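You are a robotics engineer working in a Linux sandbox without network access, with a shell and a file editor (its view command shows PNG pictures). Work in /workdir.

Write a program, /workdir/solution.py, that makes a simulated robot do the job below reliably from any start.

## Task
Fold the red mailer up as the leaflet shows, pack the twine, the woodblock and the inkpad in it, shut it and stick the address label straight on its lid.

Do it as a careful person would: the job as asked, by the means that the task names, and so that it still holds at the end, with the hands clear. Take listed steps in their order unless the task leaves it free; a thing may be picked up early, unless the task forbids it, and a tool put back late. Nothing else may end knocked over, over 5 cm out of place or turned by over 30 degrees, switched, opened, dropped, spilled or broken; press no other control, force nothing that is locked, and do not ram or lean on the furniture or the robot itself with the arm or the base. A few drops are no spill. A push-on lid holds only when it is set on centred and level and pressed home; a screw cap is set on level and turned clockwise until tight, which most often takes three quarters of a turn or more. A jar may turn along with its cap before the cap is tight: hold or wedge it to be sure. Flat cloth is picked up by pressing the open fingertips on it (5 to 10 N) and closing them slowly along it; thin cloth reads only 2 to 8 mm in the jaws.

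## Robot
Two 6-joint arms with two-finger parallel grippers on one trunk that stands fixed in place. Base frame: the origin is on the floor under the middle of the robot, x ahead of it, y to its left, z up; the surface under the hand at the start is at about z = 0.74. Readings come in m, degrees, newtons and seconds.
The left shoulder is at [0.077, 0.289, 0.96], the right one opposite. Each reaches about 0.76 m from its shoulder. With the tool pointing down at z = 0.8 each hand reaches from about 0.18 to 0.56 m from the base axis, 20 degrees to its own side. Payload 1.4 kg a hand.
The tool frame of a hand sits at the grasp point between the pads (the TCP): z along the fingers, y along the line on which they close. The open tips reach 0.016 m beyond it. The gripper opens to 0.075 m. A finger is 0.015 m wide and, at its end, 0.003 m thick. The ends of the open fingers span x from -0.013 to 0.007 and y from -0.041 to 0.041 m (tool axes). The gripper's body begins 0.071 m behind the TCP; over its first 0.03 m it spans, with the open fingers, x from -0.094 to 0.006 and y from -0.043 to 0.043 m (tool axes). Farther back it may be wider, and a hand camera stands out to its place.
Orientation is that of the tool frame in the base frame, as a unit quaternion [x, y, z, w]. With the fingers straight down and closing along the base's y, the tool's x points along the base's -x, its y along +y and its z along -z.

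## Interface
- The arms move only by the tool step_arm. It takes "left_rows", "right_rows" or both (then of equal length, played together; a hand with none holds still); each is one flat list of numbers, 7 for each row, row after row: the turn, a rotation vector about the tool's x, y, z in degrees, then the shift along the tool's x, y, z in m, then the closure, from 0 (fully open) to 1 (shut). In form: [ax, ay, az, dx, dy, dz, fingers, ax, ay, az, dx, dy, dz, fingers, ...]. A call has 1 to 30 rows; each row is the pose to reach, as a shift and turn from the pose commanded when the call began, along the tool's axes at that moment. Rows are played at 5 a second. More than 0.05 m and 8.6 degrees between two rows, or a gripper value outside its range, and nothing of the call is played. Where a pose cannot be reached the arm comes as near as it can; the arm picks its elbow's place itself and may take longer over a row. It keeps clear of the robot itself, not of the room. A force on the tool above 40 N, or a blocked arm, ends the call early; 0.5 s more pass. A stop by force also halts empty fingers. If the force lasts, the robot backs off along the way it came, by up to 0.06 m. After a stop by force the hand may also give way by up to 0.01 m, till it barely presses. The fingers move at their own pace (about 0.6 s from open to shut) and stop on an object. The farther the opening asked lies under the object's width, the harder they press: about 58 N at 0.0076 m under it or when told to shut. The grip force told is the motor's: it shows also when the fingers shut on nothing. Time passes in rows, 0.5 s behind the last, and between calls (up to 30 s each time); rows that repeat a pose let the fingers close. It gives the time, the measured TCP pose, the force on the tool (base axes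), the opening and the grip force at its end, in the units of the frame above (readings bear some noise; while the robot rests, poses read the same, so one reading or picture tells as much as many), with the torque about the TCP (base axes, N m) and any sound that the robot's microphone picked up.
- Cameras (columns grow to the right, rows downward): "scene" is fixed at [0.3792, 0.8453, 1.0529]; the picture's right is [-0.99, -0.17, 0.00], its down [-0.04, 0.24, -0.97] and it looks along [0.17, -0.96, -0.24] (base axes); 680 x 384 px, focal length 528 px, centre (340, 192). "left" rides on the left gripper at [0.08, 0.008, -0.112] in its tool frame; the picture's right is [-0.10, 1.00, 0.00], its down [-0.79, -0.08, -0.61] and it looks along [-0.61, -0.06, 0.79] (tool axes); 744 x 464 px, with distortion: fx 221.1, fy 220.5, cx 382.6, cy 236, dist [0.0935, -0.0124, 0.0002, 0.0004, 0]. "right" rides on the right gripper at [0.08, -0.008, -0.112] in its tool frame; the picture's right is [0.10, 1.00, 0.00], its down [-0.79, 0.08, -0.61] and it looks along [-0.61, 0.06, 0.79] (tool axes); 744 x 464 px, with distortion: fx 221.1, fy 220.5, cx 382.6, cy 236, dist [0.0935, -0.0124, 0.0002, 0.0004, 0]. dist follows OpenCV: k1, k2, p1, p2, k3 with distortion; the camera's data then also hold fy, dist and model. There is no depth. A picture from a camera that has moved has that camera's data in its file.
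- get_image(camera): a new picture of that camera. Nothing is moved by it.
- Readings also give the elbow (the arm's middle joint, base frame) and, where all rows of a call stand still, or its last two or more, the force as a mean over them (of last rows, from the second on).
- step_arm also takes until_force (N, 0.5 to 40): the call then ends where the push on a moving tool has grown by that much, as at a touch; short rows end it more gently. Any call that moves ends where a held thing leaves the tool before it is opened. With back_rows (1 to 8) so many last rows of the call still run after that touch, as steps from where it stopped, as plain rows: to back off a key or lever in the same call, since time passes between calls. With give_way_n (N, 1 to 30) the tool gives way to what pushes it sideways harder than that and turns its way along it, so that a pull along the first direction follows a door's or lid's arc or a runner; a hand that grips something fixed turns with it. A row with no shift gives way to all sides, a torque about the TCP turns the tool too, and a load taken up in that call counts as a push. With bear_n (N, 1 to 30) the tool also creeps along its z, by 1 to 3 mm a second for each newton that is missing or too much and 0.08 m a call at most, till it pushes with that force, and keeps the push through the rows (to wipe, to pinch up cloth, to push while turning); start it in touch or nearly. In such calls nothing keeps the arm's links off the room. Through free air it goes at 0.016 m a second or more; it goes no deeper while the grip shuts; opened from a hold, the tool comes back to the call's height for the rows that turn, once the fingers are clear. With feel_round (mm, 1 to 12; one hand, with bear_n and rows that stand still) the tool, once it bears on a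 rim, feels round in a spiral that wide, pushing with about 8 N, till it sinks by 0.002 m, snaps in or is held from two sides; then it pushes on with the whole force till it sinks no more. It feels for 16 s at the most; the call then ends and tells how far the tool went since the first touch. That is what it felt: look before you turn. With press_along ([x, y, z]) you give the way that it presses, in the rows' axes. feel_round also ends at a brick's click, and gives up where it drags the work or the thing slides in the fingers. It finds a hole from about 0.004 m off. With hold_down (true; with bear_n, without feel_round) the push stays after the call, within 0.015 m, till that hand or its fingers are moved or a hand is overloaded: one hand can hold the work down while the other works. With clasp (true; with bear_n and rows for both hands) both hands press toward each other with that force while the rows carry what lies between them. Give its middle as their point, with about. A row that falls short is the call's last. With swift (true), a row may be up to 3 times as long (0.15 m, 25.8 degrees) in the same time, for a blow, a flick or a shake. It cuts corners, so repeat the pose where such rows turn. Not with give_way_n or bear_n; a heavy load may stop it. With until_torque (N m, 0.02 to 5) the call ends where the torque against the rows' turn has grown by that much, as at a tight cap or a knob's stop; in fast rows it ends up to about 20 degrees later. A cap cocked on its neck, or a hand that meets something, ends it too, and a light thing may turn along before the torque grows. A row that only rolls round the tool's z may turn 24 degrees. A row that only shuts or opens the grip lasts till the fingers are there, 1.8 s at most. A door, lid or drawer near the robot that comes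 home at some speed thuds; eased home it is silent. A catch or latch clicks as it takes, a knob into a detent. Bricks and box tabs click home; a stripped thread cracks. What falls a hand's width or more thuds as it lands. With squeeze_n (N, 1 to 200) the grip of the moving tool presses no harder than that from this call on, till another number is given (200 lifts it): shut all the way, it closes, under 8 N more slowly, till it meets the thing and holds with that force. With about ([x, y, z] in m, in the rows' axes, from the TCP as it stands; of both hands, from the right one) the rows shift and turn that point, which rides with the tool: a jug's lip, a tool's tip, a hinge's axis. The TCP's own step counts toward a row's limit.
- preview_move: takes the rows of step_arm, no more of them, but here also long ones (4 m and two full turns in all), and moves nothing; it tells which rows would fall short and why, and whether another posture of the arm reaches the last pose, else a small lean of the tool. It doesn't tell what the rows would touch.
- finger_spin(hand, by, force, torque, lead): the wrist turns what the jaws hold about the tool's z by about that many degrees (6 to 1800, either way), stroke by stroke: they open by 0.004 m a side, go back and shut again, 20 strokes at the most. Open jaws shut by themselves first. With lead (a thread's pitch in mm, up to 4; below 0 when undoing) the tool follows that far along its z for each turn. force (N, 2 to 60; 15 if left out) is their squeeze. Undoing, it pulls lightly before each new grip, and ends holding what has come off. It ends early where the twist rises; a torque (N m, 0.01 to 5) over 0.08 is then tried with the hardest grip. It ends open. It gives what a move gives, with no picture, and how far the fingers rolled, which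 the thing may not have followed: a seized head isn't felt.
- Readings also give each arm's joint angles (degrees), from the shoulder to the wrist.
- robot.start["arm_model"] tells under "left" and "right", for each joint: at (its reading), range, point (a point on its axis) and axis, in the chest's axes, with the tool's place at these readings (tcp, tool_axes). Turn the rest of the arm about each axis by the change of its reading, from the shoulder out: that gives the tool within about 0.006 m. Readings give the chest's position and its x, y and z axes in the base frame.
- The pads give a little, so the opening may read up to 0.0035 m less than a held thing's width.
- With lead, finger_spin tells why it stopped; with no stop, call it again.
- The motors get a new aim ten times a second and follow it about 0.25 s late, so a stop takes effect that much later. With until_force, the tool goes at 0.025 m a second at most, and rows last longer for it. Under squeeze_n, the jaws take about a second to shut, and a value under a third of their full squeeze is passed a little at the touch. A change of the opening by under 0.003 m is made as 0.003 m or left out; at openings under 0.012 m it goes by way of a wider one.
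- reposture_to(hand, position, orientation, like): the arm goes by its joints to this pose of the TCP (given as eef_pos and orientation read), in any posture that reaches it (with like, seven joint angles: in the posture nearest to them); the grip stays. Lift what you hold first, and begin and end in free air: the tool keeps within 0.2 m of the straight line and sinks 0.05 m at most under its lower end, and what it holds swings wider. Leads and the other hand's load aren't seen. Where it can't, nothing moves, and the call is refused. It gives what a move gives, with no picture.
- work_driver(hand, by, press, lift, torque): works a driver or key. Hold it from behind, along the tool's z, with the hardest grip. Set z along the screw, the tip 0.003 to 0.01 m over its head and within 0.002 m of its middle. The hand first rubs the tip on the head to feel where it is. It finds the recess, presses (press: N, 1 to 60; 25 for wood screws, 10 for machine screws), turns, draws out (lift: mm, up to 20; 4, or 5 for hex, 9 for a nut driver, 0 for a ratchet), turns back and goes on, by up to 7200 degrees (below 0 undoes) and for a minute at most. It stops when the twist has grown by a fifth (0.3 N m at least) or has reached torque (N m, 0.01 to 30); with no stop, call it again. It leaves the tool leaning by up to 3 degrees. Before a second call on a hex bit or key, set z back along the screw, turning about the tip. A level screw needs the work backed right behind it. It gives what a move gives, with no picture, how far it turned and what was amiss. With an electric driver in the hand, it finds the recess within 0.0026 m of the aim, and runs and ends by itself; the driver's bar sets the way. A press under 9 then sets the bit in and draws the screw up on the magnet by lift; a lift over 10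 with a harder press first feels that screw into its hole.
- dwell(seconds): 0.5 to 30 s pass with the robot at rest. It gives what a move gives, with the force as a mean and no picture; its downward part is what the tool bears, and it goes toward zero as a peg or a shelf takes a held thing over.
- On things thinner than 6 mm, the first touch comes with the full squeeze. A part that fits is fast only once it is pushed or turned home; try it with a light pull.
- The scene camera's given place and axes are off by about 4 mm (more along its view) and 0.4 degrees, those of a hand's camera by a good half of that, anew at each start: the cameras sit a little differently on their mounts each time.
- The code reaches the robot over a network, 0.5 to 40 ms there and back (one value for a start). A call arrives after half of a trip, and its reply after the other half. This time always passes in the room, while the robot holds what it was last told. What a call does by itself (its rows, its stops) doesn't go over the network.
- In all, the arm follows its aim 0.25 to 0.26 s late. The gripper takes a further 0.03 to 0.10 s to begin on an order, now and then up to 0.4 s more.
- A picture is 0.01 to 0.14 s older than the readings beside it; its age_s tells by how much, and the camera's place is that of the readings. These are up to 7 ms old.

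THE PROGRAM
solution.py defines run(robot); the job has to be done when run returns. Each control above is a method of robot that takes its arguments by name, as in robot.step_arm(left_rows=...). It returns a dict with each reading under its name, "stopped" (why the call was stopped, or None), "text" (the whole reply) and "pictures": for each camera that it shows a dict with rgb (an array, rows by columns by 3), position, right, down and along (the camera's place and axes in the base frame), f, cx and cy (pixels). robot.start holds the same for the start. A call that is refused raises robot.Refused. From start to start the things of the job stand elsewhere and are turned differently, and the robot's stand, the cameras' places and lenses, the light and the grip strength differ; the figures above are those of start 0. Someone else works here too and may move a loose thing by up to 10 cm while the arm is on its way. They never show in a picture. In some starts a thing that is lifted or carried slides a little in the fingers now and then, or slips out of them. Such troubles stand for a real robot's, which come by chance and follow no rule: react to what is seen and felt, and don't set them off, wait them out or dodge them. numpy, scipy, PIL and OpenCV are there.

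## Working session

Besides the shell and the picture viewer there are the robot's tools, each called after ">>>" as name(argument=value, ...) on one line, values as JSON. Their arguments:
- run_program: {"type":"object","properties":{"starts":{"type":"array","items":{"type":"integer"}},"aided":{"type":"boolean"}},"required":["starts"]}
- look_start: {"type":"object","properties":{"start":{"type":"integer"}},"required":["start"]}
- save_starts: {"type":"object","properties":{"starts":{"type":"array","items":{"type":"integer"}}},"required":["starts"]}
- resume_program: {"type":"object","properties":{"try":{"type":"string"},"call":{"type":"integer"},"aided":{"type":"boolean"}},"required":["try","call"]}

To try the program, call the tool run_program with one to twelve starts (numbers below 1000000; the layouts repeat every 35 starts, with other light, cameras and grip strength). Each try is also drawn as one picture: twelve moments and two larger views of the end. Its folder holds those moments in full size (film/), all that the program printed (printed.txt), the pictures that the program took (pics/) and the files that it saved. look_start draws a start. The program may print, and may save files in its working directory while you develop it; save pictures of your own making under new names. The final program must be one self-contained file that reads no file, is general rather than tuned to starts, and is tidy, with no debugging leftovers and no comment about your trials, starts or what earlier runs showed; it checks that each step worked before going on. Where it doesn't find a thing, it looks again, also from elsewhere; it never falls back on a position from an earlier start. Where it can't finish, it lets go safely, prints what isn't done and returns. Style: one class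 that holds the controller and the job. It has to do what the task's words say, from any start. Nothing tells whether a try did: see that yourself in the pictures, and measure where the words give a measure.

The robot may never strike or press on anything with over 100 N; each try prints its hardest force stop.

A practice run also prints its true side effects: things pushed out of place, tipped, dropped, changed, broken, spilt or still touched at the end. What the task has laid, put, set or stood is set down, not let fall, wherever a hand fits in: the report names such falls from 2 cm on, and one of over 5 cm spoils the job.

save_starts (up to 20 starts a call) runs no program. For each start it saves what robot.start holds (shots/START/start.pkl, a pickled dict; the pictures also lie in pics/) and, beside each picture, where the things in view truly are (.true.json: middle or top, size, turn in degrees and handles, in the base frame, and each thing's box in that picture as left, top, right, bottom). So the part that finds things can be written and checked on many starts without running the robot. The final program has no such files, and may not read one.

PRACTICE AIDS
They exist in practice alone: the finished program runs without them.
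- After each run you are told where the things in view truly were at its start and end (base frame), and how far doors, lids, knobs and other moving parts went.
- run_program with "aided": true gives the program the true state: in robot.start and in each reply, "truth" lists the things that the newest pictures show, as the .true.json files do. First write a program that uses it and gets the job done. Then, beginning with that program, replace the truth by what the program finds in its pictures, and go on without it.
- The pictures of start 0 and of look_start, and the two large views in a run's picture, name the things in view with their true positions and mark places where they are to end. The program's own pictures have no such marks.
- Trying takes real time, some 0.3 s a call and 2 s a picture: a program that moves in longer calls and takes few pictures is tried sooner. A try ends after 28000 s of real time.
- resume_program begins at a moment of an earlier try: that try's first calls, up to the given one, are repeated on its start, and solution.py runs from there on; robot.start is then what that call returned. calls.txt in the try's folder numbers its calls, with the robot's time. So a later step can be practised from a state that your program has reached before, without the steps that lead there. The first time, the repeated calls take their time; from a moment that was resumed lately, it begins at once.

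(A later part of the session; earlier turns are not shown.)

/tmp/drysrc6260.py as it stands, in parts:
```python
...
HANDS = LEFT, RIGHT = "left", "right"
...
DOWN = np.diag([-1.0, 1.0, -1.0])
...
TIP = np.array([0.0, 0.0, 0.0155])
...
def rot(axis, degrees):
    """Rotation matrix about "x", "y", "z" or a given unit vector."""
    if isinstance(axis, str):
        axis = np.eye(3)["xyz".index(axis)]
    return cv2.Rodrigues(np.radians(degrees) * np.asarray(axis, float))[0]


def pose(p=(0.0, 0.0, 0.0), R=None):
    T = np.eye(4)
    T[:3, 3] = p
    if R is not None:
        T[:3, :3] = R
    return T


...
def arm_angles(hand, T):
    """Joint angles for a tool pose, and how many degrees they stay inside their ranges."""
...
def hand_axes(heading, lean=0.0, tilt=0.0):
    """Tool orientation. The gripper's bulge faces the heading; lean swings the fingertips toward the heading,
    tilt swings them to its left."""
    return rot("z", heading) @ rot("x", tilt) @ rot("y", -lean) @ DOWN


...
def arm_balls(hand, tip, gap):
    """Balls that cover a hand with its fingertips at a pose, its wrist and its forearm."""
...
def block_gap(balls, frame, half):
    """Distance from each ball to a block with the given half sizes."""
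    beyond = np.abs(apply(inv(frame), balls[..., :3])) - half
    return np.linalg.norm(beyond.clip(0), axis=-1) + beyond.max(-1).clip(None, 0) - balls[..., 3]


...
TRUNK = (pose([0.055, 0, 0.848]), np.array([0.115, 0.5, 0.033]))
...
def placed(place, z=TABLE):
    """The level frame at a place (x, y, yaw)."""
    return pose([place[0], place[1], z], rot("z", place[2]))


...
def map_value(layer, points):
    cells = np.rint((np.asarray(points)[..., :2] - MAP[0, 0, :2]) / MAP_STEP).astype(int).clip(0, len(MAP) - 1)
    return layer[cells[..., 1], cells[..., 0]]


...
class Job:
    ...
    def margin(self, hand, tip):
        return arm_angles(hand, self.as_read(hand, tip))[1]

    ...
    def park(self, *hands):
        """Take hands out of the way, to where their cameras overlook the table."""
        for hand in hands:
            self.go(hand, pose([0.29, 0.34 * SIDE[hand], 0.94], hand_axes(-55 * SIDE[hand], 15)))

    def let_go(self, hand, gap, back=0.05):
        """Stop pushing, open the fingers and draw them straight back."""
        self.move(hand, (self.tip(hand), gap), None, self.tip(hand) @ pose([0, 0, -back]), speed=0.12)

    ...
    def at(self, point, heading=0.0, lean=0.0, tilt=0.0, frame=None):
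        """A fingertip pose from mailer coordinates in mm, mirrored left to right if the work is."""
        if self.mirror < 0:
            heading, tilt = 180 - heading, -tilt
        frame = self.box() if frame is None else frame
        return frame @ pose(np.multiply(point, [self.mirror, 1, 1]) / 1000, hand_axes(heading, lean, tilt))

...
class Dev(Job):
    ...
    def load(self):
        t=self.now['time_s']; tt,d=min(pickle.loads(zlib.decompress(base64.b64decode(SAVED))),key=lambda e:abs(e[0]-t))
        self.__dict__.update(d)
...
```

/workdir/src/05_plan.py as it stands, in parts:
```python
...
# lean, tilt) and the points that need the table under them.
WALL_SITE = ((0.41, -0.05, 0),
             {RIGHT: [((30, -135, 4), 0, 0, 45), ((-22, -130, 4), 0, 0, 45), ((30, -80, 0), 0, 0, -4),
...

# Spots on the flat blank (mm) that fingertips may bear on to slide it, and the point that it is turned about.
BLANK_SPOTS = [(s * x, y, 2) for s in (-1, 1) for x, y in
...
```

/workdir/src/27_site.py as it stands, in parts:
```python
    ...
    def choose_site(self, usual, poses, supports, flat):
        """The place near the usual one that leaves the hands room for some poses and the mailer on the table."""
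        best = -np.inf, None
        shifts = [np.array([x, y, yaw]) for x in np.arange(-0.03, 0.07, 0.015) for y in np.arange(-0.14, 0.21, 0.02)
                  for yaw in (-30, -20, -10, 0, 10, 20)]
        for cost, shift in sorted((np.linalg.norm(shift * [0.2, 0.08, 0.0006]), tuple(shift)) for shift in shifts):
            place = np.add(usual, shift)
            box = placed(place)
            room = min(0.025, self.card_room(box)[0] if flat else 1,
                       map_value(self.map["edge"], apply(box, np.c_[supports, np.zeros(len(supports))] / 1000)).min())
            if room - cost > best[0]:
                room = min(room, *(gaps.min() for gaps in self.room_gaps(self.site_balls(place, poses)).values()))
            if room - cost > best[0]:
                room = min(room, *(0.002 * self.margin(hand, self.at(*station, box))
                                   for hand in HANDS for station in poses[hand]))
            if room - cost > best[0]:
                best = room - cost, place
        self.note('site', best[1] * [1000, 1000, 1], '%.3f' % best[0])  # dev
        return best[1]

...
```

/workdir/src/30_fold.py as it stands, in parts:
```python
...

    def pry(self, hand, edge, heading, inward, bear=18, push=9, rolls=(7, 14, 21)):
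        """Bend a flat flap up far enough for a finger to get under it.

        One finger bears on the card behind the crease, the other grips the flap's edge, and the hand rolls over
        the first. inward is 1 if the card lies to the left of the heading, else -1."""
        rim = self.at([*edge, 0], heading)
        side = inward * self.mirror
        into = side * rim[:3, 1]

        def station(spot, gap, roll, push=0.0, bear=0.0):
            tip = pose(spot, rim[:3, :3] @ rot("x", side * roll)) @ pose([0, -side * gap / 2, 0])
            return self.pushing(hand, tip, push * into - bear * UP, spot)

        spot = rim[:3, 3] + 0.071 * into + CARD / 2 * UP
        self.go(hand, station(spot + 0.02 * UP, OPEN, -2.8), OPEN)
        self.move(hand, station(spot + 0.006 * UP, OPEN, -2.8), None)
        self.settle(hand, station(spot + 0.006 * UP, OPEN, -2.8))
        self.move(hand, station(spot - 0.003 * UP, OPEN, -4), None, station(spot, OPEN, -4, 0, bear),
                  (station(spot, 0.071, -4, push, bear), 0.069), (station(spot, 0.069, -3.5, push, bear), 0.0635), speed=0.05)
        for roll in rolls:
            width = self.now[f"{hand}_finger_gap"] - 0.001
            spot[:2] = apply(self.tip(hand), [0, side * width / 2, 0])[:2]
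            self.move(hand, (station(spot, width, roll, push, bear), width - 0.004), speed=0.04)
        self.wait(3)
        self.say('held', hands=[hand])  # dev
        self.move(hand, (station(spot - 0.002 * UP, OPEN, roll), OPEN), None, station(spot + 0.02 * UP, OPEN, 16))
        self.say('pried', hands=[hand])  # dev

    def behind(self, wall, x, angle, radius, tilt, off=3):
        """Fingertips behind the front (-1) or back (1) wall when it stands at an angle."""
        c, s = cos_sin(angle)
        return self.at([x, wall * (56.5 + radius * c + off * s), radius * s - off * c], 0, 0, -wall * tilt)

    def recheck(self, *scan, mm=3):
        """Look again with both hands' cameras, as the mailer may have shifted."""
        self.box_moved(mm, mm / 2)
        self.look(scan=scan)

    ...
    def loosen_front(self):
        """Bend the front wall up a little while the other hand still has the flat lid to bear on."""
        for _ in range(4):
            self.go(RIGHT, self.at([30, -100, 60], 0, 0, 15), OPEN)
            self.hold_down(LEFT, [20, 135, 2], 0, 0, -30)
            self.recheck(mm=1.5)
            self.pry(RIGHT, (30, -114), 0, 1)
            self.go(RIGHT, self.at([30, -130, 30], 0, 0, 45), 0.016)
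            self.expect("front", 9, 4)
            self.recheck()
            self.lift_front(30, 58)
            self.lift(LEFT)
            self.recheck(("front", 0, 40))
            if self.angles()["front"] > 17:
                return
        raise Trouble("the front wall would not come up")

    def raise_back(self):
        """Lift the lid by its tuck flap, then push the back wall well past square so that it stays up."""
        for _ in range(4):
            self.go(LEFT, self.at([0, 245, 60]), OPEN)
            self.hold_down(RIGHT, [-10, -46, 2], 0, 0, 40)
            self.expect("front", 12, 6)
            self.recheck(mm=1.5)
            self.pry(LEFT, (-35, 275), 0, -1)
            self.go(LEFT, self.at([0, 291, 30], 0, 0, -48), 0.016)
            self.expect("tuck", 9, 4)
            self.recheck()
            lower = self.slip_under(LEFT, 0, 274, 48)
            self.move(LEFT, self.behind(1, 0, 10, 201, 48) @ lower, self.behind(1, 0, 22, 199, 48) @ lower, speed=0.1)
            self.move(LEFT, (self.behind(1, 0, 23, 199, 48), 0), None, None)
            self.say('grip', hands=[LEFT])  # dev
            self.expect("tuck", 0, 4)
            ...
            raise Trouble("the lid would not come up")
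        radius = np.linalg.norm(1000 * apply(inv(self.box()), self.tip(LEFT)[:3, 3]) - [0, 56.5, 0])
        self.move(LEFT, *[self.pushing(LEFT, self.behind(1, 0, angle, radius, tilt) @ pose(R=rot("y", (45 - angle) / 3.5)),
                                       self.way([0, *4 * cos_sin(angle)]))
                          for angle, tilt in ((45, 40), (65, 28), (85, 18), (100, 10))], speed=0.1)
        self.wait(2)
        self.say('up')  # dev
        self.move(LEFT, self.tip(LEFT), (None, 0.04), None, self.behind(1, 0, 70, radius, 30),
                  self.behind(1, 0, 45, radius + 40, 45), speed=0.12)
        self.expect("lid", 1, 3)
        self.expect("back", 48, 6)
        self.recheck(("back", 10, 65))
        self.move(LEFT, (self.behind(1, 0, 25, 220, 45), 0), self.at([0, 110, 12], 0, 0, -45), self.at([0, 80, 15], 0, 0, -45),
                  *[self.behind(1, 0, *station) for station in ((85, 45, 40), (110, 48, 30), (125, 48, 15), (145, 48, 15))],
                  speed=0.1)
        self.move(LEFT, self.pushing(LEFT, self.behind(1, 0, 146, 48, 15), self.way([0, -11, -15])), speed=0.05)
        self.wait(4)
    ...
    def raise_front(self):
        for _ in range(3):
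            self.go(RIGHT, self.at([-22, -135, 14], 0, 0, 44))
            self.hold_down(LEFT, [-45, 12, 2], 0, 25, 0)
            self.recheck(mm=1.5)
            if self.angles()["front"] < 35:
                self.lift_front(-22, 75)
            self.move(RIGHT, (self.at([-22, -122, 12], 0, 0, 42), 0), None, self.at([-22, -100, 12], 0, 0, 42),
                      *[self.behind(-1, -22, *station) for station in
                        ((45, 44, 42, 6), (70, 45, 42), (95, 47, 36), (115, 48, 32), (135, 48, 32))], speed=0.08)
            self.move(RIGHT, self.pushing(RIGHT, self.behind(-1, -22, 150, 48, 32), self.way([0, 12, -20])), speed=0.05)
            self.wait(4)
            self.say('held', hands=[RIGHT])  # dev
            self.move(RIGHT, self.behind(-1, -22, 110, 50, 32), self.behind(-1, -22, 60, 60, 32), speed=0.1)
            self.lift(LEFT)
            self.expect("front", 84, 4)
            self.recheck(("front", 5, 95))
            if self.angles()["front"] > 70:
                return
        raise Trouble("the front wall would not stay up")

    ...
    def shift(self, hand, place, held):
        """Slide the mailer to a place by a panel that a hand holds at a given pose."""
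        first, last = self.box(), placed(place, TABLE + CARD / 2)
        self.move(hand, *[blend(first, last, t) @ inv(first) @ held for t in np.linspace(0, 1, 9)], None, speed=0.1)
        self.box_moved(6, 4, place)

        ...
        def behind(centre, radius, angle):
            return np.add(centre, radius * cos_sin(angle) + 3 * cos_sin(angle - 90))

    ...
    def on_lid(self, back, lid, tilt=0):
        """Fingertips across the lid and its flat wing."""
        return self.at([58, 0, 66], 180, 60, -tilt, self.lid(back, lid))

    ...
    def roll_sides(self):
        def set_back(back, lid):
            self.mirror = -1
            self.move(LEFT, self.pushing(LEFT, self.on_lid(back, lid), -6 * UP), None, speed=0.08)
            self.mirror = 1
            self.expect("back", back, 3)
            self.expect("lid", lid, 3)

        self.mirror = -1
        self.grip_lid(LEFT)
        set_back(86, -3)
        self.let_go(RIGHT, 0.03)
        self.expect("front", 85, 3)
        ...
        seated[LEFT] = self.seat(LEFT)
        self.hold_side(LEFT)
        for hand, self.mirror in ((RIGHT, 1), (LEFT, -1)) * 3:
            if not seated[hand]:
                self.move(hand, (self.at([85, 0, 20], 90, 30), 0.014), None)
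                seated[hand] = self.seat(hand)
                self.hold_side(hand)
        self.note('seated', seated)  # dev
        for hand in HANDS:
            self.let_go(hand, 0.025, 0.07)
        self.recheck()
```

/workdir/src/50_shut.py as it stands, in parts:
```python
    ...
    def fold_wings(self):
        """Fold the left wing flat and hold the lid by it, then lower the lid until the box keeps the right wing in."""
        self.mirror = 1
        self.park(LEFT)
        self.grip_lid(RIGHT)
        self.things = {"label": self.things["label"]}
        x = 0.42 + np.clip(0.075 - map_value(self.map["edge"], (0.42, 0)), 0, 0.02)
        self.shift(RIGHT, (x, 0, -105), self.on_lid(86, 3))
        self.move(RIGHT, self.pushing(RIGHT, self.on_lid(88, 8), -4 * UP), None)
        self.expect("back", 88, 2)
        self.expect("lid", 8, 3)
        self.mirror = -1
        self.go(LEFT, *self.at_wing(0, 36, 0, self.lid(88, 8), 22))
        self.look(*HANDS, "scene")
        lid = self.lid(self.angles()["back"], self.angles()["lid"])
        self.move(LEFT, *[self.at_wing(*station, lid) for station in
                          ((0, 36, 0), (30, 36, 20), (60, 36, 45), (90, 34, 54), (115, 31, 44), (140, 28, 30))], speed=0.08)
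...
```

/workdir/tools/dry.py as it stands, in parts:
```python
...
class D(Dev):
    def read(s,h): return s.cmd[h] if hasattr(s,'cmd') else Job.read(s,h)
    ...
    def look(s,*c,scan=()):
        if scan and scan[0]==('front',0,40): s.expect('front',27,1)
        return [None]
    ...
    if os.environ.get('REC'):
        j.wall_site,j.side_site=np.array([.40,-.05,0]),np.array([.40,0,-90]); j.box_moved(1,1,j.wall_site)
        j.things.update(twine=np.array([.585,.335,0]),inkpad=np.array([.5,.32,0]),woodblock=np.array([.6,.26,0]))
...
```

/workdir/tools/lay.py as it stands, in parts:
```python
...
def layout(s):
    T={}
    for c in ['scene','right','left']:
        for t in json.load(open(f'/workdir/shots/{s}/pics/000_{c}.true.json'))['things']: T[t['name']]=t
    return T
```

```bash
cd /workdir && sed -i 's/self.hold_down(LEFT, \[-45, 12, 2\], 0, 25, 0)/self.hold_down(LEFT, [-45, 20, 2], 0, 25, 0)/; s/self.behind(-1, -22, 150, 48, 32)/self.behind(-1, -22, 150, 48, 34)/' src/30_fold.py && REC=1 V=1 python3 tools/dry.py 2 99 18 2>&1 | sed 's/  */ /g' | head -12
cat > tools/keys.py <<'EOF'
from tools.opt import *
REC=pickle.load(open('/tmp/rec.pkl','rb'))
def params(T):
    R=T[:3,:3]@DOWN; h,t,l=Rotation.from_matrix(R).as_euler('ZXY',degrees=True)
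    return (tuple(int(round(v)) for v in 1000*T[:3,3]),round(h),round(-l),round(t))
for st,us in (((2,3,4),(.40,-.05,0)),((5,6,7,8,9),(.40,0,-90))):
    P=[r for r in REC if r[0] in st and 'pick_up' not in r[2] and 'shift' not in r[2]]
    if st[0]==5: P=P[[i for i,r in enumerate(P) if r[2].startswith('fold_ears')][0]:]
    else: P+=[r for r in REC if r[0]==5][:2]
    X,Y,W=np.arange(-.06,.08,.02),np.arange(-.16,.22,.04),(-30,-15,0,15,30)
    G=[(x,y,w) for w in W for x in X for y in Y]
    M=np.array([[min(j.margin(h,placed(np.add(us,g))@T),500*block_gap(arm_balls(h,placed(np.add(us,g))@T,.02),*TRUNK).min()+3) for _,h,_,T in P] for g in G])
    m=M.min(1)
    print(us,'cols y',(Y+us[1])*1000)
    for k,w in enumerate(W):
        print('yaw',w+us[2]); 
        for i,x in enumerate(X): print('%3.0f'%(1000*(x+us[0])),' '.join('%3d'%v if v>0 else '  .' for v in m.reshape(len(W),len(X),-1)[k,i]))
    cur=np.full(len(G),20.);S=[]
    while (cur.clip(-2,16)-m.clip(-2,16)).max()>2:
        k=np.argmin(((np.minimum(cur[:,None],M).clip(-2,16)-m.clip(-2,16)[:,None])**2).sum(0)); cur=np.minimum(cur,M[:,k]); print(P[k][1],P[k][2],params(P[k][3]))
EOF
python3 - < tools/keys.py
```

```text
## layout 18
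== done 2 loosen the front wall cpu 1 sim 35
 CLOSE[66] l {'lid': -28, 'tuck': -29, 'left wing': -12, 'right wing': -16} m32 raise_back<<module>
 CLOSE[76] l {'lid': -17, 'tuck': -26, 'right wing': -17} m49 raise_back<<module>
== done 3 raise the back wall cpu 1 sim 79
== done 4 raise the front wall cpu 4 sim 102
 CLOSE[106] l {'trunk': 1} m47 grip_card<grip_front<f
 CLOSE[108] l {'trunk': 1} m49 grip_card<grip_front<f
 CLOSE[110] l {'lid': -31, 'tuck': -27, 'left wing': -29} m51 shift<fold_ears<<modul
== done 5 fold the ears in cpu 3 sim 178
[232] seated {'right': True, 'left': True}
== done 6 roll the side walls cpu 1 sim 235
(0.4, -0.05, 0) cols y [-210. -170. -130.  -90.  -50.  -10.   30.   70.  110.  150.]
yaw -30
340   .   .   .   .   .   .   .   .   .   .
360   .   .   .   .   .   .   .   .   .   .
380   .   .   .   .   .   .   .   .   .   .
400   .   .   .   .   .   .   .   .   .   .
420   .   .   .   .   .   .   .   .   .   .
440   .   .   .   .   .   .   .   .   .   .
460   .   .   .   .   .   .   .   .   .   .
480   .   .   .   .   .   .   .   .   .   .
yaw -15
340   .   .   .   .   .   .   .   .   .   .
360   .   .   .   .   .   .   .   .   .   .
380   .   .   .   .   .   .   .   .   .   .
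400   .   .   .   .   .   .   .   .   .   .
420   .   .   .   .   .   .   .   .   .   .
440   .   .   .   .   .   .   .   .   .   .
460   .   .   .   .   .   .   .   .   .   .
480   .   .   .   .   .   .   .   .   .   .
yaw 0
340   .   .   .   .   .   .   .   .   .   .
360   .   .   .   .   .   .   .   .   .   .
380   .   .   .   .   .   .   .   .   .   .
400   .   .   2   3   3   3   .   .   .   .
420   .   .   .  13  13   2   .   .   .   .
440   .   .   .   3   8   .   .   .   .   .
460   .   .   .   .   .   .   .   .   .   .
480   .   .   .   .   .   .   .   .   .   .
yaw 15
340   .   .   .   .   .   .   .   .   .   .
360   .   .   .   .   .   .   .   .   .   .
380   .   .   .   4   4   4   0   .   .   .
400   .   .   .   7  14  13   .   .   .   .
420   .   .   .   .  17   .   .   .   .   .
440   .   .   .   .   3   .   .   .   .   .
460   .   .   .   .   .   .   .   .   .   .
480   .   .   .   .   .   .   .   .   .   .
yaw 30
340   .   .   .   .   .   .   .   .   .   .
360   .   .   .   .   .   .   .   .   .   .
380   .   .   .   .   .   .   .   .   .   .
400   .   .   .   .   .   .   .   .   .   .
420   .   .   .   .   .   .   .   .   .   .
440   .   .   .   .   .   .   .   .   .   .
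460   .   .   .   .   .   .   .   .   .   .
480   .   .   .   .   .   .   .   .   .   .
left slip_under<raise_back< ((0, 281, 9), 0, 0, -48)
left grip_card<grip_front<f ((-69, -59, 62), 0, 27, -2)
right pry<loosen_front<<modu ((30, -76, 11), 0, 0, -21)
left raise_back<<module> ((0, 25, 197), 0, 16, -10)
left raise_back<<module> ((0, 228, 167), 0, 0, -45)
(0.4, 0, -90) cols y [-160. -120.  -80.  -40.    0.   40.   80.  120.  160.  200.]
yaw -120
340   .   .   .   .   .   .   .   .   .   .
360   .   .   .   .   .   .   .   .   .   .
380   .   .   .   .   .   .   .   .   .   .
400   .   .   .   .   .   .   .   .   .   .
420   .   .   .   .   .   .   .   .   .   .
440   .   .   .   .   .   .   .   .   .   .
460   .   .   .   .   .   .   .   .   .   .
480   .   .   .   .   .   .   .   .   .   .
yaw -105
340   .   .   .   .   .   .   .   .   .   .
360   .   .   .   .   .   .   .   .   .   .
380   .   .   .   .   .   .   .   .   .   .
400   .   .   .   .   .   .   .   .   .   .
420   .   .   .   .   .   .   .   .   .   .
440   .   .   .   .   .   .   .   .   .   .
460   .   .   .   .   .   .   .   .   .   .
480   .   .   .   .   .   .   .   .   .   .
yaw -90
340   .   .   .   .   .   .   .   .   .   .
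360   .   .   .   .   .   .   .   .   .   .
380   .   4   4   4   4   4   .   .   .   .
400   .   8  14  14  14   4   .   .   .   .
420   .   .  23  17   7   .   .   .   .   .
440   .   .   3   0   .   .   .   .   .   .
460   .   .   .   .   .   .   .   .   .   .
480   .   .   .   .   .   .   .   .   .   .
yaw -75
340   .   .   .   .   .   .   .   .   .   .
360   .   .   .   .   .   .   .   .   .   .
380   .   .   .   .   .   .   .   .   .   .
400   .   .   0   0   0   0   0   0   0   .
420   .   .   7  10  10  10  10  10   3   .
440   .   .   .  20  20  18  16  12   .   .
460   .   .   .  16  25  23  21   8   .   .
480   .   .   .   1  25  23  17   3   .   .
yaw -60
340   .   .   .   .   .   .   .   .   .   .
360   .   .   .   .   .   .   .   .   .   .
380   .   .   .   .   .   .   .   .   .   .
400   .   .   .   .   .   .   .   .   .   .
420   .   .   .   .   .   .   .   .   .   .
440   .   .   .   .   .   .   .   .   .   .
460   .   .   .   .   .   .   .   .   .   .
480   .   .   .   .   .   .   .   .   .   .
left grip_card<grip_lid<rol ((-117, 103, 150), 0, 60, -14)
left roll_side<roll_sides<< ((-222, -25, 8), 90, 10, -45)
left put_down<put_down<pack ((24, -28, 22), 90, 18, 0)
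left put_down<put_down<pack ((18, -36, 88), 90, 36, 0)
right roll_side<roll_sides<< ((222, -25, 8), 90, 10, 45)
left fold_ear<fold_ears<<mo ((-110, -82, 29), 45, 25, -15)
left put_down<put_down<pack ((24, -55, 102), 90, 18, 0)
```

```bash
cd /workdir && cat > /tmp/dbg.py <<'EOF'
from tools.opt import *
from tools.lay import layout
P=[(LEFT,((0, 281, 9), 0, 0, -48)),(LEFT,((-69, -59, 62), 0, 27, -2)),(RIGHT,((30, -76, 11), 0, 0, -21)),(LEFT,((0, 25, 197), 0, 16, -10)),(LEFT,((0, 228, 167), 0, 0, -45))]
for pl in ((.41,-.13,0),(.41,-.05,0),(.41,.05,0),(.46,0,0),(.42,0,-15),(.42,0,25)):
    print(pl)
    for h,st in P:
        T=j.at(*st,placed(pl)); q,m=arm_angles(h,T@pose(-TIP)); g=1000*block_gap(arm_balls(h,T,.02),*TRUNK).min()
        if m<14 or g<20: print('   ',h,st,q,'%.0f trunk %.0f'%(m,g))
for s in range(35):
    T=layout(s); print(s,*['%s %4.0f %4.0f %4.0f |'%(k[:3],*(1000*np.array(T[k]['centre'][:2])),T[k]['yaw']) for k in ('red mailer','address label') if k in T])
EOF
python3 - < /tmp/dbg.py
```

```text
(0.41, -0.13, 0)
    left ((-69, -59, 62), 0, 27, -2) [ 63.8  69.6  33.4  62.6 113.2  61.3] 8 trunk 11
    left ((0, 25, 197), 0, 16, -10) [47.4 63.4 13.8 84.7 95.2 48. ] -13 trunk 179
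(0.41, -0.05, 0)
    left ((-69, -59, 62), 0, 27, -2) [ 59.5  46.2  78.   39.7 112.   56.8] 48 trunk 11
(0.41, 0.05, 0)
    left ((-69, -59, 62), 0, 27, -2) [ 51.9  29.2 107.4  24.5 109.8  49. ] 63 trunk 11
    right ((30, -76, 11), 0, 0, -21) [ 38.7  86.5  13.8  93.2 106.2  40.6] -32 trunk 162
    left ((0, 228, 167), 0, 0, -45) [-15.2  37.9  79.9  76.8  47.  -21. ] 11 trunk 175
(0.46, 0, 0)
    right ((30, -76, 11), 0, 0, -21) [ 31.4  86.5  13.8  91.  107.8  33.2] -40 trunk 198
    left ((0, 228, 167), 0, 0, -45) [ -7.3  45.2  67.   75.   45.5 -10.3] 13 trunk 216
(0.42, 0, -15)
    left ((0, 281, 9), 0, 0, -48) [-10.1  92.4  13.8  99.   47.7 -35. ] -23 trunk 234
    left ((-69, -59, 62), 0, 27, -2) [ 53.5  31.4 104.4  21.5 105.   36. ] 67 trunk 13
    right ((30, -76, 11), 0, 0, -21) [ 32.3  76.3  34.4  85.  104.1  49.2] 3 trunk 167
    left ((0, 228, 167), 0, 0, -45) [ -3.9  73.7  13.8 110.4  48.  -25.8] -22 trunk 257
(0.42, 0, 25)
    left ((0, 281, 9), 0, 0, -48) [-23.2  32.2 143.    2.8  42.    2.7] 32 trunk -12
    right ((30, -76, 11), 0, 0, -21) [ 36.7  86.2  13.8  84.4 110.5  12.5] -19 trunk 181
0 red  474 -103  -37 | add  399 -369  -76 |
1 red  520  -24   70 | add  379 -312 -119 |
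2 red  356  -52  -87 | add  485 -290 -107 |
3 red  359 -118  -93 | add  489 -397  -98 |
4 red  320  -44  -15 | add  246 -386  -96 |
5 red  471 -140  129 | add  593 -436  -78 |
6 red  377  -20  124 | add  297 -332 -124 |
7 red  518 -200   38 | add  680 -420 -129 |
8 red  470  -74 -114 | add  645 -359  -66 |
9 red  548  -70  115 | add  442 -442 -129 |
10 red  481  -71 -125 | add  396 -315 -127 |
11 red  478  -38  -52 | add  500 -398 -128 |
12 red  381  -43  157 | add  514 -404 -116 |
13 red  286 -145 -119 | add  349 -437 -123 |
14 red  479 -161  -60 | add  411 -543  -88 |
15 red  325 -111  -71 | add  356 -436  -98 |
16 red  421 -114 -118 | add  555 -447  -78 |
17 red  494 -114  107 | add  429 -405 -119 |
18 red  412 -105   -5 | add  517 -427  -65 |
19 red  275  -28  -83 | add  444 -318  -82 |
20 red  342 -207  -93 | add  237 -465 -110 |
21 red  371  -85   70 | add  515 -388  -55 |
22 red  468 -117   -4 | add  458 -440  -90 |
23 red  370  -74 -170 | add  438 -411  -72 |
24 red  405  137 -126 | add  334 -224 -119 |
25 red  436    1 -109 | add  412 -366  -74 |
26 red  421   83  -61 | add  505 -259  -63 |
27 red  377   84 -177 | add  349 -310  -83 |
28 red  441 -160  -82 | add  540 -388 -119 |
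29 red  411   34  -65 | add  397 -339  -68 |
30 red  467 -101  160 | add  597 -316  -93 |
31 red  368  -43 -108 | add  449 -355  -50 |
32 red  439  -83  -82 | add  561 -473  -79 |
33 red  284 -236 -103 | add   79 -589 -140 |
34 red  516 -219  -36 | add  316 -516  -77 |
```

```bash
cd /workdir && python3 - <<'EOF'
s=open('src/30_fold.py').read()
s=s.replace("def pry(self, hand, edge, heading, inward, bear=18, push=9, rolls=(7, 14, 21)):","def pry(self, hand, edge, side, lean, bear=18, push=9):")
s=s.replace("the first. inward is 1 if the card lies to the left of the heading, else -1.","the first. side is 1 if the card lies toward the lid from that edge, else -1.")
s=s.replace("""        rim = self.at([*edge, 0], heading)
        side = inward * self.mirror
""","""        rim = self.at([*edge, 0])
""")
s=s.replace("""rim[:3, :3] @ rot("x", side * roll)) @ pose""","""rim[:3, :3] @ rot("x", side * roll) @ rot("y", -lean)) @ pose""")
s=s.replace("for roll in rolls:","for roll in (7, 14, 21):")
s=s.replace("self.pry(RIGHT, (30, -114), 0, 1)","self.pry(RIGHT, (30, -114), 1, 12)").replace("self.pry(LEFT, (-35, 275), 0, -1)","self.pry(LEFT, (-35, 275), -1, 0)")
s=s.replace("self.behind(1, 0, 45, radius + 40, 45), speed","self.behind(1, 0, 45, radius + 40, 40), speed")
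open('src/30_fold.py','w').write(s)
s=open('tools/keys.py').read()
s=s.replace("np.arange(-.06,.08,.02),np.arange(-.16,.22,.04),(-30,-15,0,15,30)","np.arange(0,.09,.02),np.arange(-.12,.2,.03),(-10,0,10,20)")
open('tools/keys.py','w').write(s)
EOF
cat > /tmp/dbg.py <<'EOF'
from tools.opt import *
print(np.abs(hand_axes(0,0,0)@rot('x',21)@rot('y',-12)-hand_axes(0,12,-21)).max())
EOF
python3 - </tmp/dbg.py; sed -i 's/np.array(\[.40,-.05,0\]),np.array(\[.40,0,-90\])/np.array([.42,-.05,5]),np.array([.43,0,-82])/' tools/dry.py; REC=1 V=1 python3 tools/dry.py 2 99 18 2>&1 | sed 's/  */ /g' | grep -v tuck | head -32;python3 - < tools/keys.py
```

```text
0.0
## layout 18
== done 2 loosen the front wall cpu 1 sim 36
== done 3 raise the back wall cpu 1 sim 79
== done 4 raise the front wall cpu 4 sim 103
== done 5 fold the ears in cpu 2 sim 180
[232] seated {'right': True, 'left': True}
== done 6 roll the side walls cpu 1 sim 235
[244] pack twine ease 0.025 320
== done 7 pack the twine cpu 5 sim 262
[267] pack woodblock ease 0.065 0
== done 8 pack the woodblock cpu 5 sim 284
[288] pack inkpad ease 0.119 0
== done 9 pack the inkpad cpu 4 sim 304
 CLOSE[309] r {} m1 grip_card<grip_lid<fol
 CLOSE[329] l {'left wing': -9} m28 fold_wings<<module>
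== done 10 fold the wings cpu 2 sim 342
[342] grip [-55 -1 74] [1 -0 1]
== done 11 shut the lid cpu 0 sim 366
[375] label plan (np.float64(0.0172), (0, 0, 45), array([0, 0, -65]))
[399] pinch [0 -33 3]
== done 12 stick the label on cpu 3 sim 439
(0.4, -0.05, 0) cols y [-170. -140. -110.  -80.  -50.  -20.   10.   40.   70.  100.  130.]
yaw -10
400   .   .   0   0   0   0   0   0   .   .   .
420   .   .   .  10   8   4   0   .   .   .   .
440   .   .   .   .   2   .   .   .   .   .   .
460   .   .   .   .   .   .   .   .   .   .   .
480   .   .   .   .   .   .   .   .   .   .   .
yaw 0
400   .   .   3   3   3   3   3   3   3   .   .
420   .   .   3  13  13  13  13  13   .   .   .
440   .   .   .  11  21  20  15   .   .   .   .
460   .   .   .   .  14  17   0   .   .   .   .
480   .   .   .   .   .   3   .   .   .   .   .
yaw 10
400   .   .   .   9   9   9   9   9   6   .   .
420   .   .   .  19  19  19  19  15   .   .   .
440   .   .   .  11  21  25  19   .   .   .   .
460   .   .   .   .  10  12   2   .   .   .   .
480   .   .   .   .   .   .   .   .   .   .   .
yaw 20
400   .   .   .   1   1   1   1   1   1   .   .
420   .   .   .   .   .   .   .   .   .   .   .
440   .   .   .   .   .   .   .   .   .   .   .
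460   .   .   .   .   .   .   .   .   .   .   .
480   .   .   .   .   .   .   .   .   .   .   .
right pry<loosen_front<<modu ((30, -76, 11), 0, 12, -21)
left grip_card<grip_front<f ((-69, -59, 62), 0, 27, -2)
left raise_back<<module> ((0, 25, 197), 0, 16, -10)
left slip_under<raise_back< ((0, 281, 9), 0, 0, -48)
right slip_under<lift_front< ((30, -120, 9), 0, 0, 45)
left raise_back<<module> ((0, 228, 167), 0, 0, -40)
left raise_back<<module> ((0, 19, 30), 0, 0, -15)
(0.4, 0, -90) cols y [-120.  -90.  -60.  -30.    0.   30.   60.   90.  120.  150.  180.]
yaw -100
400   .   .   .   .   .   .   .   .   .   .   .
420   .   .   .   .   .   .   .   .   .   .   .
440   .   .   .   .   .   .   .   .   .   .   .
460   .   .   .   .   .   .   .   .   .   .   .
480   .   .   .   .   .   .   .   .   .   .   .
yaw -90
400   8  14  14  14  14   6   .   .   .   .   .
420   .  22  22  15   7   .   .   .   .   .   .
440   .   3   2   .   .   .   .   .   .   .   .
460   .   .   .   .   .   .   .   .   .   .   .
480   .   .   .   .   .   .   .   .   .   .   .
yaw -80
400   .   8   8   8   8   8   8   8   6   .   .
420   .   7  18  18  18  17  16  12   3   .   .
440   .   .  20  26  23  22  17   8   .   .   .
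460   .   .   9  25  23  21  12   2   .   .   .
480   .   .   .  19  22  14   4   .   .   .   .
yaw -70
400   .   .   .   .   .   .   .   .   .   .   .
420   .   .   1   1   1   1   1   1   1   1   1
440   .   .   3  11  11  11  11  11  11  11   5
460   .   .   .   5  13  18  18  17  17  13   .
480   .   .   .   .   .   .   .   3   3   .   .
left grip_card<grip_lid<rol ((-117, 103, 150), 0, 60, -14)
left put_down<put_down<pack ((24, -55, 102), 90, 18, 0)
left fold_ear<fold_ears<<mo ((-110, -82, 29), 45, 25, -15)
right roll_side<roll_sides<< ((222, -25, 8), 90, 10, 45)
right fold_ear<fold_ears<<mo ((87, -19, 31), 135, 25, 15)
```

```bash
cd /workdir && python3 - <<'EOF'
s=open('src/05_plan.py').read()
a=s.index("WALL_SITE =");b=s.index("# Spots on the flat")
s=s[:a]+'''WALL_SITE = ((0.43, -0.03, 6),
             {RIGHT: [((30, -135, 8), 0, 0, 45), ((-22, -135, 8), 0, 0, 45), ((30, -76, 8), 0, 12, -21)],
              LEFT: [((0, 288, 8), 0, 0, -48), ((0, 25, 197), 0, 16, -10), ((0, 228, 167), 0, 0, -40),
                     ((0, 15, 25), 0, 0, -15), ((-69, -59, 62), 0, 27, -2)]},
             [(30, -125), (-22, -125), (-35, 282), (0, 285), (-70, -56), (-70, 56)])
SIDE_SITE = ((0.44, 0.0, -80),
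             {hand: [((s * x, y, z), 90 + s * turn, lean, s * tilt) for (x, y, z), turn, lean, tilt in
                     (((228, -25, 8), 0, 10, 45), ((125, -85, 28), 45, 25, 15), ((87, -19, 31), 45, 25, 15),
                      ((115, 115, 25), 10, 45, 39), ((117, 103, 150), 90, 60, 14))]
              for hand, s in ((RIGHT, 1), (LEFT, -1))},
             [(-88, -50), (88, -50), (-88, 56), (88, 56)])

'''+s[b:]
open('src/05_plan.py','w').write(s)
s=open('src/27_site.py').read()
s=s.replace("""for x in np.arange(-0.03, 0.07, 0.015) for y in np.arange(-0.14, 0.21, 0.02)
                  for yaw in (-30, -20, -10, 0, 10, 20)]""","""for x in np.arange(-0.02, 0.045, 0.01) for y in np.arange(-0.09, 0.17, 0.015)
                  for yaw in (-15, -10, -5, 0, 5, 10)]""")
open('src/27_site.py','w').write(s)
s=open('src/30_fold.py').read()
s=s.replace("""        for hand in HANDS:
            self.let_go(hand, 0.025, 0.07)
        self.recheck()
""","""        self.mirror = 1
        self.let_go(LEFT, 0.025, 0.07)
        self.park(LEFT)
        x = 0.42 + np.clip(0.075 - map_value(self.map["edge"], (0.42, 0)), 0, 0.02)
        self.shift(RIGHT, (x, 0, -105), self.at([85, 0, 24], 90, 30))
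        self.let_go(RIGHT, 0.025, 0.07)
        self.look(*HANDS, "scene")
""")
open('src/30_fold.py','w').write(s)
s=open('src/50_shut.py').read()
s=s.replace("""        x = 0.42 + np.clip(0.075 - map_value(self.map["edge"], (0.42, 0)), 0, 0.02)
        self.shift(RIGHT, (x, 0, -105), self.on_lid(86, 3))
""","")
open('src/50_shut.py','w').write(s)
EOF
time V=1 python3 tools/dry.py 1 99 25 2>&1 | sed 's/  */ /g' | grep -v "'tuck"
(python3 tools/dry.py 1 99 $(seq 0 17) > /tmp/d1.txt 2>&1 &  python3 tools/dry.py 1 99 $(seq 18 34) > /tmp/d2.txt 2>&1; wait); cat /tmp/d1.txt /tmp/d2.txt | sed 's/  */ /g; s/np.float64//; s/\[[0-9]*\] //; s/array//' | tr '\n' ' ' | sed 's/## layout/\n/g; s/room //g; s/ease //g; s/aside //g; s/0\.0/./g'
```

```text
## layout 25
[8] site [430 0 6] 0.023
[8] site [420 45 -90] -0.019
[11] aside twine [320 325] room 0.060 ease 0.059 120 0 -60
[27] aside woodblock [570 285] room 0.060 ease 0.009 0 0 90
== done 1 lay the blank ready cpu 12 sim 71
== done 2 loosen the front wall cpu 1 sim 94
== done 3 raise the back wall cpu 1 sim 138
== done 4 raise the front wall cpu 4 sim 162
== done 5 fold the ears in cpu 2 sim 238
[238] REACH left [-1 70 23 103 30 -93] -15.204465225392966 rows_to<grip_card<grip
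EXC roll the side walls Trouble('the left arm cannot reach that far') ['grip_lid: self.grip_card(hand, where, 0.055, 0.085)', 'grip_card: self.go(hand, where() @ pose([0, 0, -back]), gap)', 'go: if self.move(hand, *[(tip, gap) for tip in self.route(hand, goal, max(gap, self.']

 0 site [430 0 6] .23 site [420 45 -90] -.19 woodblock [500 360] .60 .70 180 0 90 REACH left [-1 70 23 103 30 -93] -15.204465225392966 rows_to<grip_card<grip EXC roll the side walls Trouble('the left arm cannot reach that far') ['grip_lid: self.grip_card(hand, where, .55, .85)', 'grip_card: self.go(hand, where() @ pose([0, 0, -back]), gap)', 'go: if self.move(hand, *[(tip, gap) for tip in self.route(hand, goal, max(gap, self.'] 
 1 site [430 30 6] .20 site [420 60 -90] -.33 twine [500 355] .60 .68 100 0 90 woodblock [575 295] .60 .38 180 0 90 inkpad [320 355] .63 .82 270 0 90 REACH left [-3 75 14 110 31 -96] -22.342301700635772 rows_to<grip_card<grip EXC roll the side walls Trouble('the left arm cannot reach that far') ['grip_lid: self.grip_card(hand, where, .55, .85)', 'grip_card: self.go(hand, where() @ pose([0, 0, -back]), gap)', 'go: if self.move(hand, *[(tip, gap) for tip in self.route(hand, goal, max(gap, self.'] 
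 2 site [420 45 16] .16 site [420 -30 -90] -.32 inkpad [610 245] .60 .61 90 24 -30 woodblock [480 205] .84 -.45 180 36 -60 woodblock [480 205] .84 -.04 180 24 -60 woodblock [480 200] .79 .45 180 0 60 label plan ((.24), (180, 0, 45), ([0, 0, -105])) 
 3 site [430 -30 6] .25 site [420 15 -90] -.02 woodblock [540 245] .61 .60 180 0 90 inkpad [630 260] .52 .63 270 24 0 twine [270 240] .60 .45 40 0 -90 REACH left [2 65 34 92 30 -86] -4.042909911528042 rows_to<grip_card<grip EXC roll the side walls Trouble('the left arm cannot reach that far') ['grip_lid: self.grip_card(hand, where, .55, .85)', 'grip_card: self.go(hand, where() @ pose([0, 0, -back]), gap)', 'go: if self.move(hand, *[(tip, gap) for tip in self.route(hand, goal, max(gap, self.'] 
 4 site [430 -30 6] .25 site [420 15 -90] -.01 inkpad [540 245] .61 .38 90 24 -60 REACH left [2 65 34 92 30 -86] -4.042909911528042 rows_to<grip_card<grip EXC roll the side walls Trouble('the left arm cannot reach that far') ['grip_lid: self.grip_card(hand, where, .55, .85)', 'grip_card: self.go(hand, where() @ pose([0, 0, -back]), gap)', 'go: if self.move(hand, *[(tip, gap) for tip in self.route(hand, goal, max(gap, self.'] 
 5 site [430 -30 6] .25 site [420 0 -90] .08 inkpad [540 245] .61 .43 180 0 90 twine [620 190] .62 .83 60 24 0 woodblock [675 265] .58 .36 180 36 0 woodblock [465 185] .60 .28 180 36 -30 label plan ((.2143008281237122), (180, -20, 45), ([0, 0, -105])) REACH right [55 64 37 88 134 -8] -0.4203368114758348 rows_to<stick_label<<m EXC stick the label on Trouble('the right arm cannot reach that far') ['stick_label: self.move(RIGHT, *[raised(tip, max(TABLE + 0.16 - tip[2, 3], 0)) for tip in self'] 
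 6 site [430 0 6] .23 site [430 15 -90] -.11 inkpad [500 355] .60 .64 90 0 -30 woodblock [325 325] .62 .77 0 0 60 REACH left [2 75 14 102 30 -86] -14.063693105709916 rows_to<grip_card<grip EXC roll the side walls Trouble('the left arm cannot reach that far') ['grip_lid: self.grip_card(hand, where, .55, .85)', 'grip_card: self.go(hand, where() @ pose([0, 0, -back]), gap)', 'go: if self.move(hand, *[(tip, gap) for tip in self.route(hand, goal, max(gap, self.'] 
 7 site [450 -30 1] .20 site [420 0 -90] .08 twine [670 125] .45 -.81 0 36 -30 twine [670 125] .45 .36 40 36 -30 woodblock [570 260] .59 .38 0 0 90 inkpad [485 235] .87 .71 270 36 -60 label plan ((.24), (180, 0, 45), ([0, 0, -105])) 
 8 site [440 -30 6] .23 site [420 0 -90] .08 twine [630 205] .62 .75 320 24 0 inkpad [485 235] 0.114 -0.157 270 36 -60 inkpad [485 235] 0.114 -.40 270 36 -60 inkpad [485 235] 0.114 .24 270 24 0 label plan ((.172), (0, 0, 45), ([0, 0, -65])) 
 9 site [450 -30 6] .21 site [420 0 -90] .08 inkpad [560 260] .63 .77 0 0 90 twine [480 205] .62 -.82 80 36 0 twine [480 205] .62 .27 100 36 0 woodblock [480 205] .62 -.21 0 24 0 woodblock [480 205] .62 .24 0 0 30 label plan ((.24), (180, 0, 45), ([0, 0, -105])) 
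 10 site [420 30 6] .20 site [420 60 -90] -.33 woodblock [505 360] .61 .70 0 0 60 twine [575 295] .61 .46 60 0 90 inkpad [660 250] .61 .32 0 36 -30 REACH left [-3 75 14 110 31 -96] -22.342301700635772 rows_to<grip_card<grip EXC roll the side walls Trouble('the left arm cannot reach that far') ['grip_lid: self.grip_card(hand, where, .55, .85)', 'grip_card: self.go(hand, where() @ pose([0, 0, -back]), gap)', 'go: if self.move(hand, *[(tip, gap) for tip in self.route(hand, goal, max(gap, self.'] 
 11 site [430 -30 6] .25 site [420 0 -90] .08 woodblock [525 260] .54 .73 0 0 -90 inkpad [645 255] .61 .29 180 36 30 inkpad [490 255] .62 .52 180 36 -60 label plan ((.24), (180, 0, 45), ([0, 0, -105])) 
 12 site [430 -30 6] .25 site [420 0 -90] .08 twine [560 260] .61 .47 80 0 90 inkpad [625 190] .61 .43 90 24 -30 woodblock [280 260] .62 .47 0 0 -90 inkpad [480 205] .84 .30 90 24 -60 label plan ((.24), (180, 0, 45), ([0, 0, -105])) 
 13 site [420 -60 6] .22 site [420 0 -90] .08 woodblock [545 210] .60 .23 180 0 90 inkpad [640 190] .62 .67 0 36 0 twine [255 210] .61 .32 80 24 -90 inkpad [480 205] .66 .59 0 36 -60 label plan ((.22133584325383697), (180, -10, 45), ([0, 0, -105])) 
 14 site [430 -60 6] .23 site [420 0 -90] .08 twine [555 210] .60 .90 260 0 90 woodblock [650 190] .62 .37 180 36 0 inkpad [285 220] .47 .39 270 0 -90 woodblock [480 205] .65 .63 180 36 -60 label plan ((.172), (0, 0, 45), ([0, 0, -65])) 
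 15 site [410 45 16] .16 site [420 0 -90] .08 inkpad [600 305] .61 .79 180 24 30 woodblock [515 315] .49 -.19 0 0 -60  PUSHMARGIN 1 left [9 -7 174 -4 84 71] pushing<press<draw_nea  PUSHMARGIN -9 left [-15 -39 184 23 78 46] pushing<draw_nearer<se REACH left [-15 -39 184 21 76 47] -8.519147930380456 rows_to<draw_nearer<se EXC lay the blank ready Trouble('the left arm cannot reach that far') ['lay_ready: self.set_aside(name, np.minimum(room, blank_gap(self.box(), MAP)))', 'set_aside: self.draw_nearer(name)', 'draw_nearer: self.move(hand, self.pushing(hand, pose(-.75 * out) @ tip, -5 * UP - 2 * out),'] 
 16 site [430 -30 6] .25 site [420 0 -90] .08 woodblock [540 255] .62 .41 0 0 90 inkpad [610 190] .61 .65 180 24 -30 inkpad [480 205] .84 .53 180 24 -60 label plan ((.172), (0, 0, 45), ([0, 0, -65])) 
 17 site [430 -30 6] .25 site [420 15 -90] -.02 twine [500 295] .60 .60 0 0 90 inkpad [575 235] .60 .40 90 24 -30 woodblock [630 315] .61 .54 180 24 0 REACH left [2 65 34 92 30 -86] -4.042909911528042 rows_to<grip_card<grip EXC roll the side walls Trouble('the left arm cannot reach that far') ['grip_lid: self.grip_card(hand, where, .55, .85)', 'grip_card: self.go(hand, where() @ pose([0, 0, -back]), gap)', 'go: if self.move(hand, *[(tip, gap) for tip in self.route(hand, goal, max(gap, self.'] 
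 18 site [420 -30 6] .23 site [420 0 -90] .08 twine [490 310] .59 .27 100 0 90 woodblock [315 295] .62 .75 0 0 -60 label plan ((.172), (0, 0, 45), ([0, 0, -65])) 
 19 site [430 30 6] .20 site [420 60 -90] -.35 twine [540 305] .60 .62 280 0 -90 inkpad [620 250] .62 .58 180 24 -30 REACH left [-3 75 14 110 31 -96] -22.342301700635772 rows_to<grip_card<grip EXC roll the side walls Trouble('the left arm cannot reach that far') ['grip_lid: self.grip_card(hand, where, .55, .85)', 'grip_card: self.go(hand, where() @ pose([0, 0, -back]), gap)', 'go: if self.move(hand, *[(tip, gap) for tip in self.route(hand, goal, max(gap, self.'] 
 20 site [420 -60 6] .22 site [420 0 -90] .08 inkpad [540 215] .60 .39 90 0 90 twine [635 190] .63 .70 200 36 0 woodblock [255 210] .61 .06 0 0 -90 label plan ((-.27723631040520016), (180, -60, 45), ([0, 0, -65])) REACH right [57 84 14 106 155 -17] -20.6789540243964 rows_to<stick_label<<m EXC stick the label on Trouble('the right arm cannot reach that far') ['stick_label: self.move(RIGHT, *[raised(tip, max(TABLE + 0.16 - tip[2, 3], 0)) for tip in self'] 
 21 site [430 -15 6] .23 site [420 0 -90] .01 woodblock [500 310] .60 .60 180 0 90 twine [625 310] .61 .55 160 24 30 label plan ((.172), (0, 0, 45), ([0, 0, -65])) 
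 22 site [430 -30 6] .25 site [420 0 -90] .08 woodblock [525 265] .55 .35 0 0 -30 inkpad [290 265] .55 .82 0 0 -90 label plan ((.228), (180, -10, 45), ([0, 0, -105])) 
 23 site [420 -30 6] .23 site [420 15 -90] -.01 twine [540 265] .60 .65 340 0 -60 woodblock [615 205] .61 .46 0 24 -30 inkpad [630 300] .61 .58 180 24 0 REACH left [2 65 34 92 30 -86] -4.042909911528042 rows_to<grip_card<grip EXC roll the side walls Trouble('the left arm cannot reach that far') ['grip_lid: self.grip_card(hand, where, .55, .85)', 'grip_card: self.go(hand, where() @ pose([0, 0, -back]), gap)', 'go: if self.move(hand, *[(tip, gap) for tip in self.route(hand, goal, max(gap, self.'] 
 24 site [450 0 11] .01 site [440 -15 -90] -.38 woodblock [560 360] .62 .37 0 0 -90 twine [310 360] .62 .81 120 0 -60 REACH left [5 75 14 96 29 -79] -16.91439682101289 rows_to<grip_card<grip EXC roll the side walls Trouble('the left arm cannot reach that far') ['grip_lid: self.grip_card(hand, where, .55, .85)', 'grip_card: self.go(hand, where() @ pose([0, 0, -back]), gap)', 'go: if self.move(hand, *[(tip, gap) for tip in self.route(hand, goal, max(gap, self.'] 
 25 site [430 0 6] .23 site [420 45 -90] -.19 twine [320 325] .60 .59 120 0 -60 woodblock [570 285] .60 .09 0 0 90 REACH left [-1 70 23 103 30 -93] -15.204465225392966 rows_to<grip_card<grip EXC roll the side walls Trouble('the left arm cannot reach that far') ['grip_lid: self.grip_card(hand, where, .55, .85)', 'grip_card: self.go(hand, where() @ pose([0, 0, -back]), gap)', 'go: if self.move(hand, *[(tip, gap) for tip in self.route(hand, goal, max(gap, self.'] 
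 26 site [410 60 16] -.01 site [420 30 -90] -.17 inkpad [525 355] .61 .31 270 0 -30 REACH left [0 67 29 97 30 -89] -9.057655701645643 rows_to<grip_card<grip EXC roll the side walls Trouble('the left arm cannot reach that far') ['grip_lid: self.grip_card(hand, where, .55, .85)', 'grip_card: self.go(hand, where() @ pose([0, 0, -back]), gap)', 'go: if self.move(hand, *[(tip, gap) for tip in self.route(hand, goal, max(gap, self.'] 
 27 site [430 30 6] .20 site [420 60 -90] -.42 inkpad [495 405] .58 .95 0 0 -30 woodblock [595 265] .60 .64 0 24 -60 REACH left [-3 75 14 110 31 -96] -22.342301700635772 rows_to<grip_card<grip EXC roll the side walls Trouble('the left arm cannot reach that far') ['grip_lid: self.grip_card(hand, where, .55, .85)', 'grip_card: self.go(hand, where() @ pose([0, 0, -back]), gap)', 'go: if self.move(hand, *[(tip, gap) for tip in self.route(hand, goal, max(gap, self.'] 
 28 site [430 -45 11] .15 site [420 0 -90] .08 inkpad [570 210] .60 .58 90 0 90 twine [665 185] .61 .28 200 36 0 woodblock [505 235] .34 .49 180 0 -30 label plan ((.24), (180, 0, 45), ([0, 0, -105])) 
 29 site [430 30 11] .19 site [420 60 -90] -.37 inkpad [470 365] .54 .52 90 0 -30 twine [295 345] .63 .79 80 0 90 REACH left [-3 75 14 110 31 -96] -22.342301700635772 rows_to<grip_card<grip EXC roll the side walls Trouble('the left arm cannot reach that far') ['grip_lid: self.grip_card(hand, where, .55, .85)', 'grip_card: self.go(hand, where() @ pose([0, 0, -back]), gap)', 'go: if self.move(hand, *[(tip, gap) for tip in self.route(hand, goal, max(gap, self.'] 
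 30 site [420 0 6] .20 site [420 0 -90] .08 woodblock [520 280] .49 .54 0 0 90 inkpad [685 275] .54 .56 0 36 0 inkpad [490 265] .64 .40 0 36 -60 label plan ((.24), (180, 0, 45), ([0, 0, -105])) 
 31 site [420 30 6] .20 site [420 60 -90] -.30 woodblock [490 355] .60 .40 180 12 0 REACH left [-3 75 14 110 31 -96] -22.342301700635772 rows_to<grip_card<grip EXC roll the side walls Trouble('the left arm cannot reach that far') ['grip_lid: self.grip_card(hand, where, .55, .85)', 'grip_card: self.go(hand, where() @ pose([0, 0, -back]), gap)', 'go: if self.move(hand, *[(tip, gap) for tip in self.route(hand, goal, max(gap, self.'] 
 32 site [430 -30 6] .25 site [420 0 -90] .08 inkpad [665 185] .61 .62 180 36 -30 woodblock [290 265] .56 .97 180 0 -90 inkpad [485 230] .91 .45 180 36 -60 label plan ((.172), (0, 0, 45), ([0, 0, -65])) 
 33 site [410 -105 6] -.24 site [420 -15 -90] -.09 twine [205 15] .12 .63 320 0 -60 inkpad [195 -40] .05 .09 90 24 -90 woodblock [305 0] .00 .30 180 0 -60 twine [260 -65] .35 -.14 220 36 -90 EXC pack the twine Trouble('the twine is not to be seen') ['pack: self.set_aside(name, np.maximum(np.abs(beside[..., 0]) - 0.13, -beside[..., 1] -', 'set_aside: self.locate(name)', 'locate: raise Trouble(f"the {name} is not to be seen")'] 
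 34 site [430 -60 6] .23 site [420 0 -90] .08 twine [600 200] .60 .56 60 24 0 woodblock [255 210] .60 .64 180 0 -90 inkpad [515 230] .39 .84 90 0 -30 label plan ((.14176316559352134), (0, -20, 45), ([0, 0, -80])) 
real	0m21.471s
user	0m21.096s
sys	0m0.411s
```

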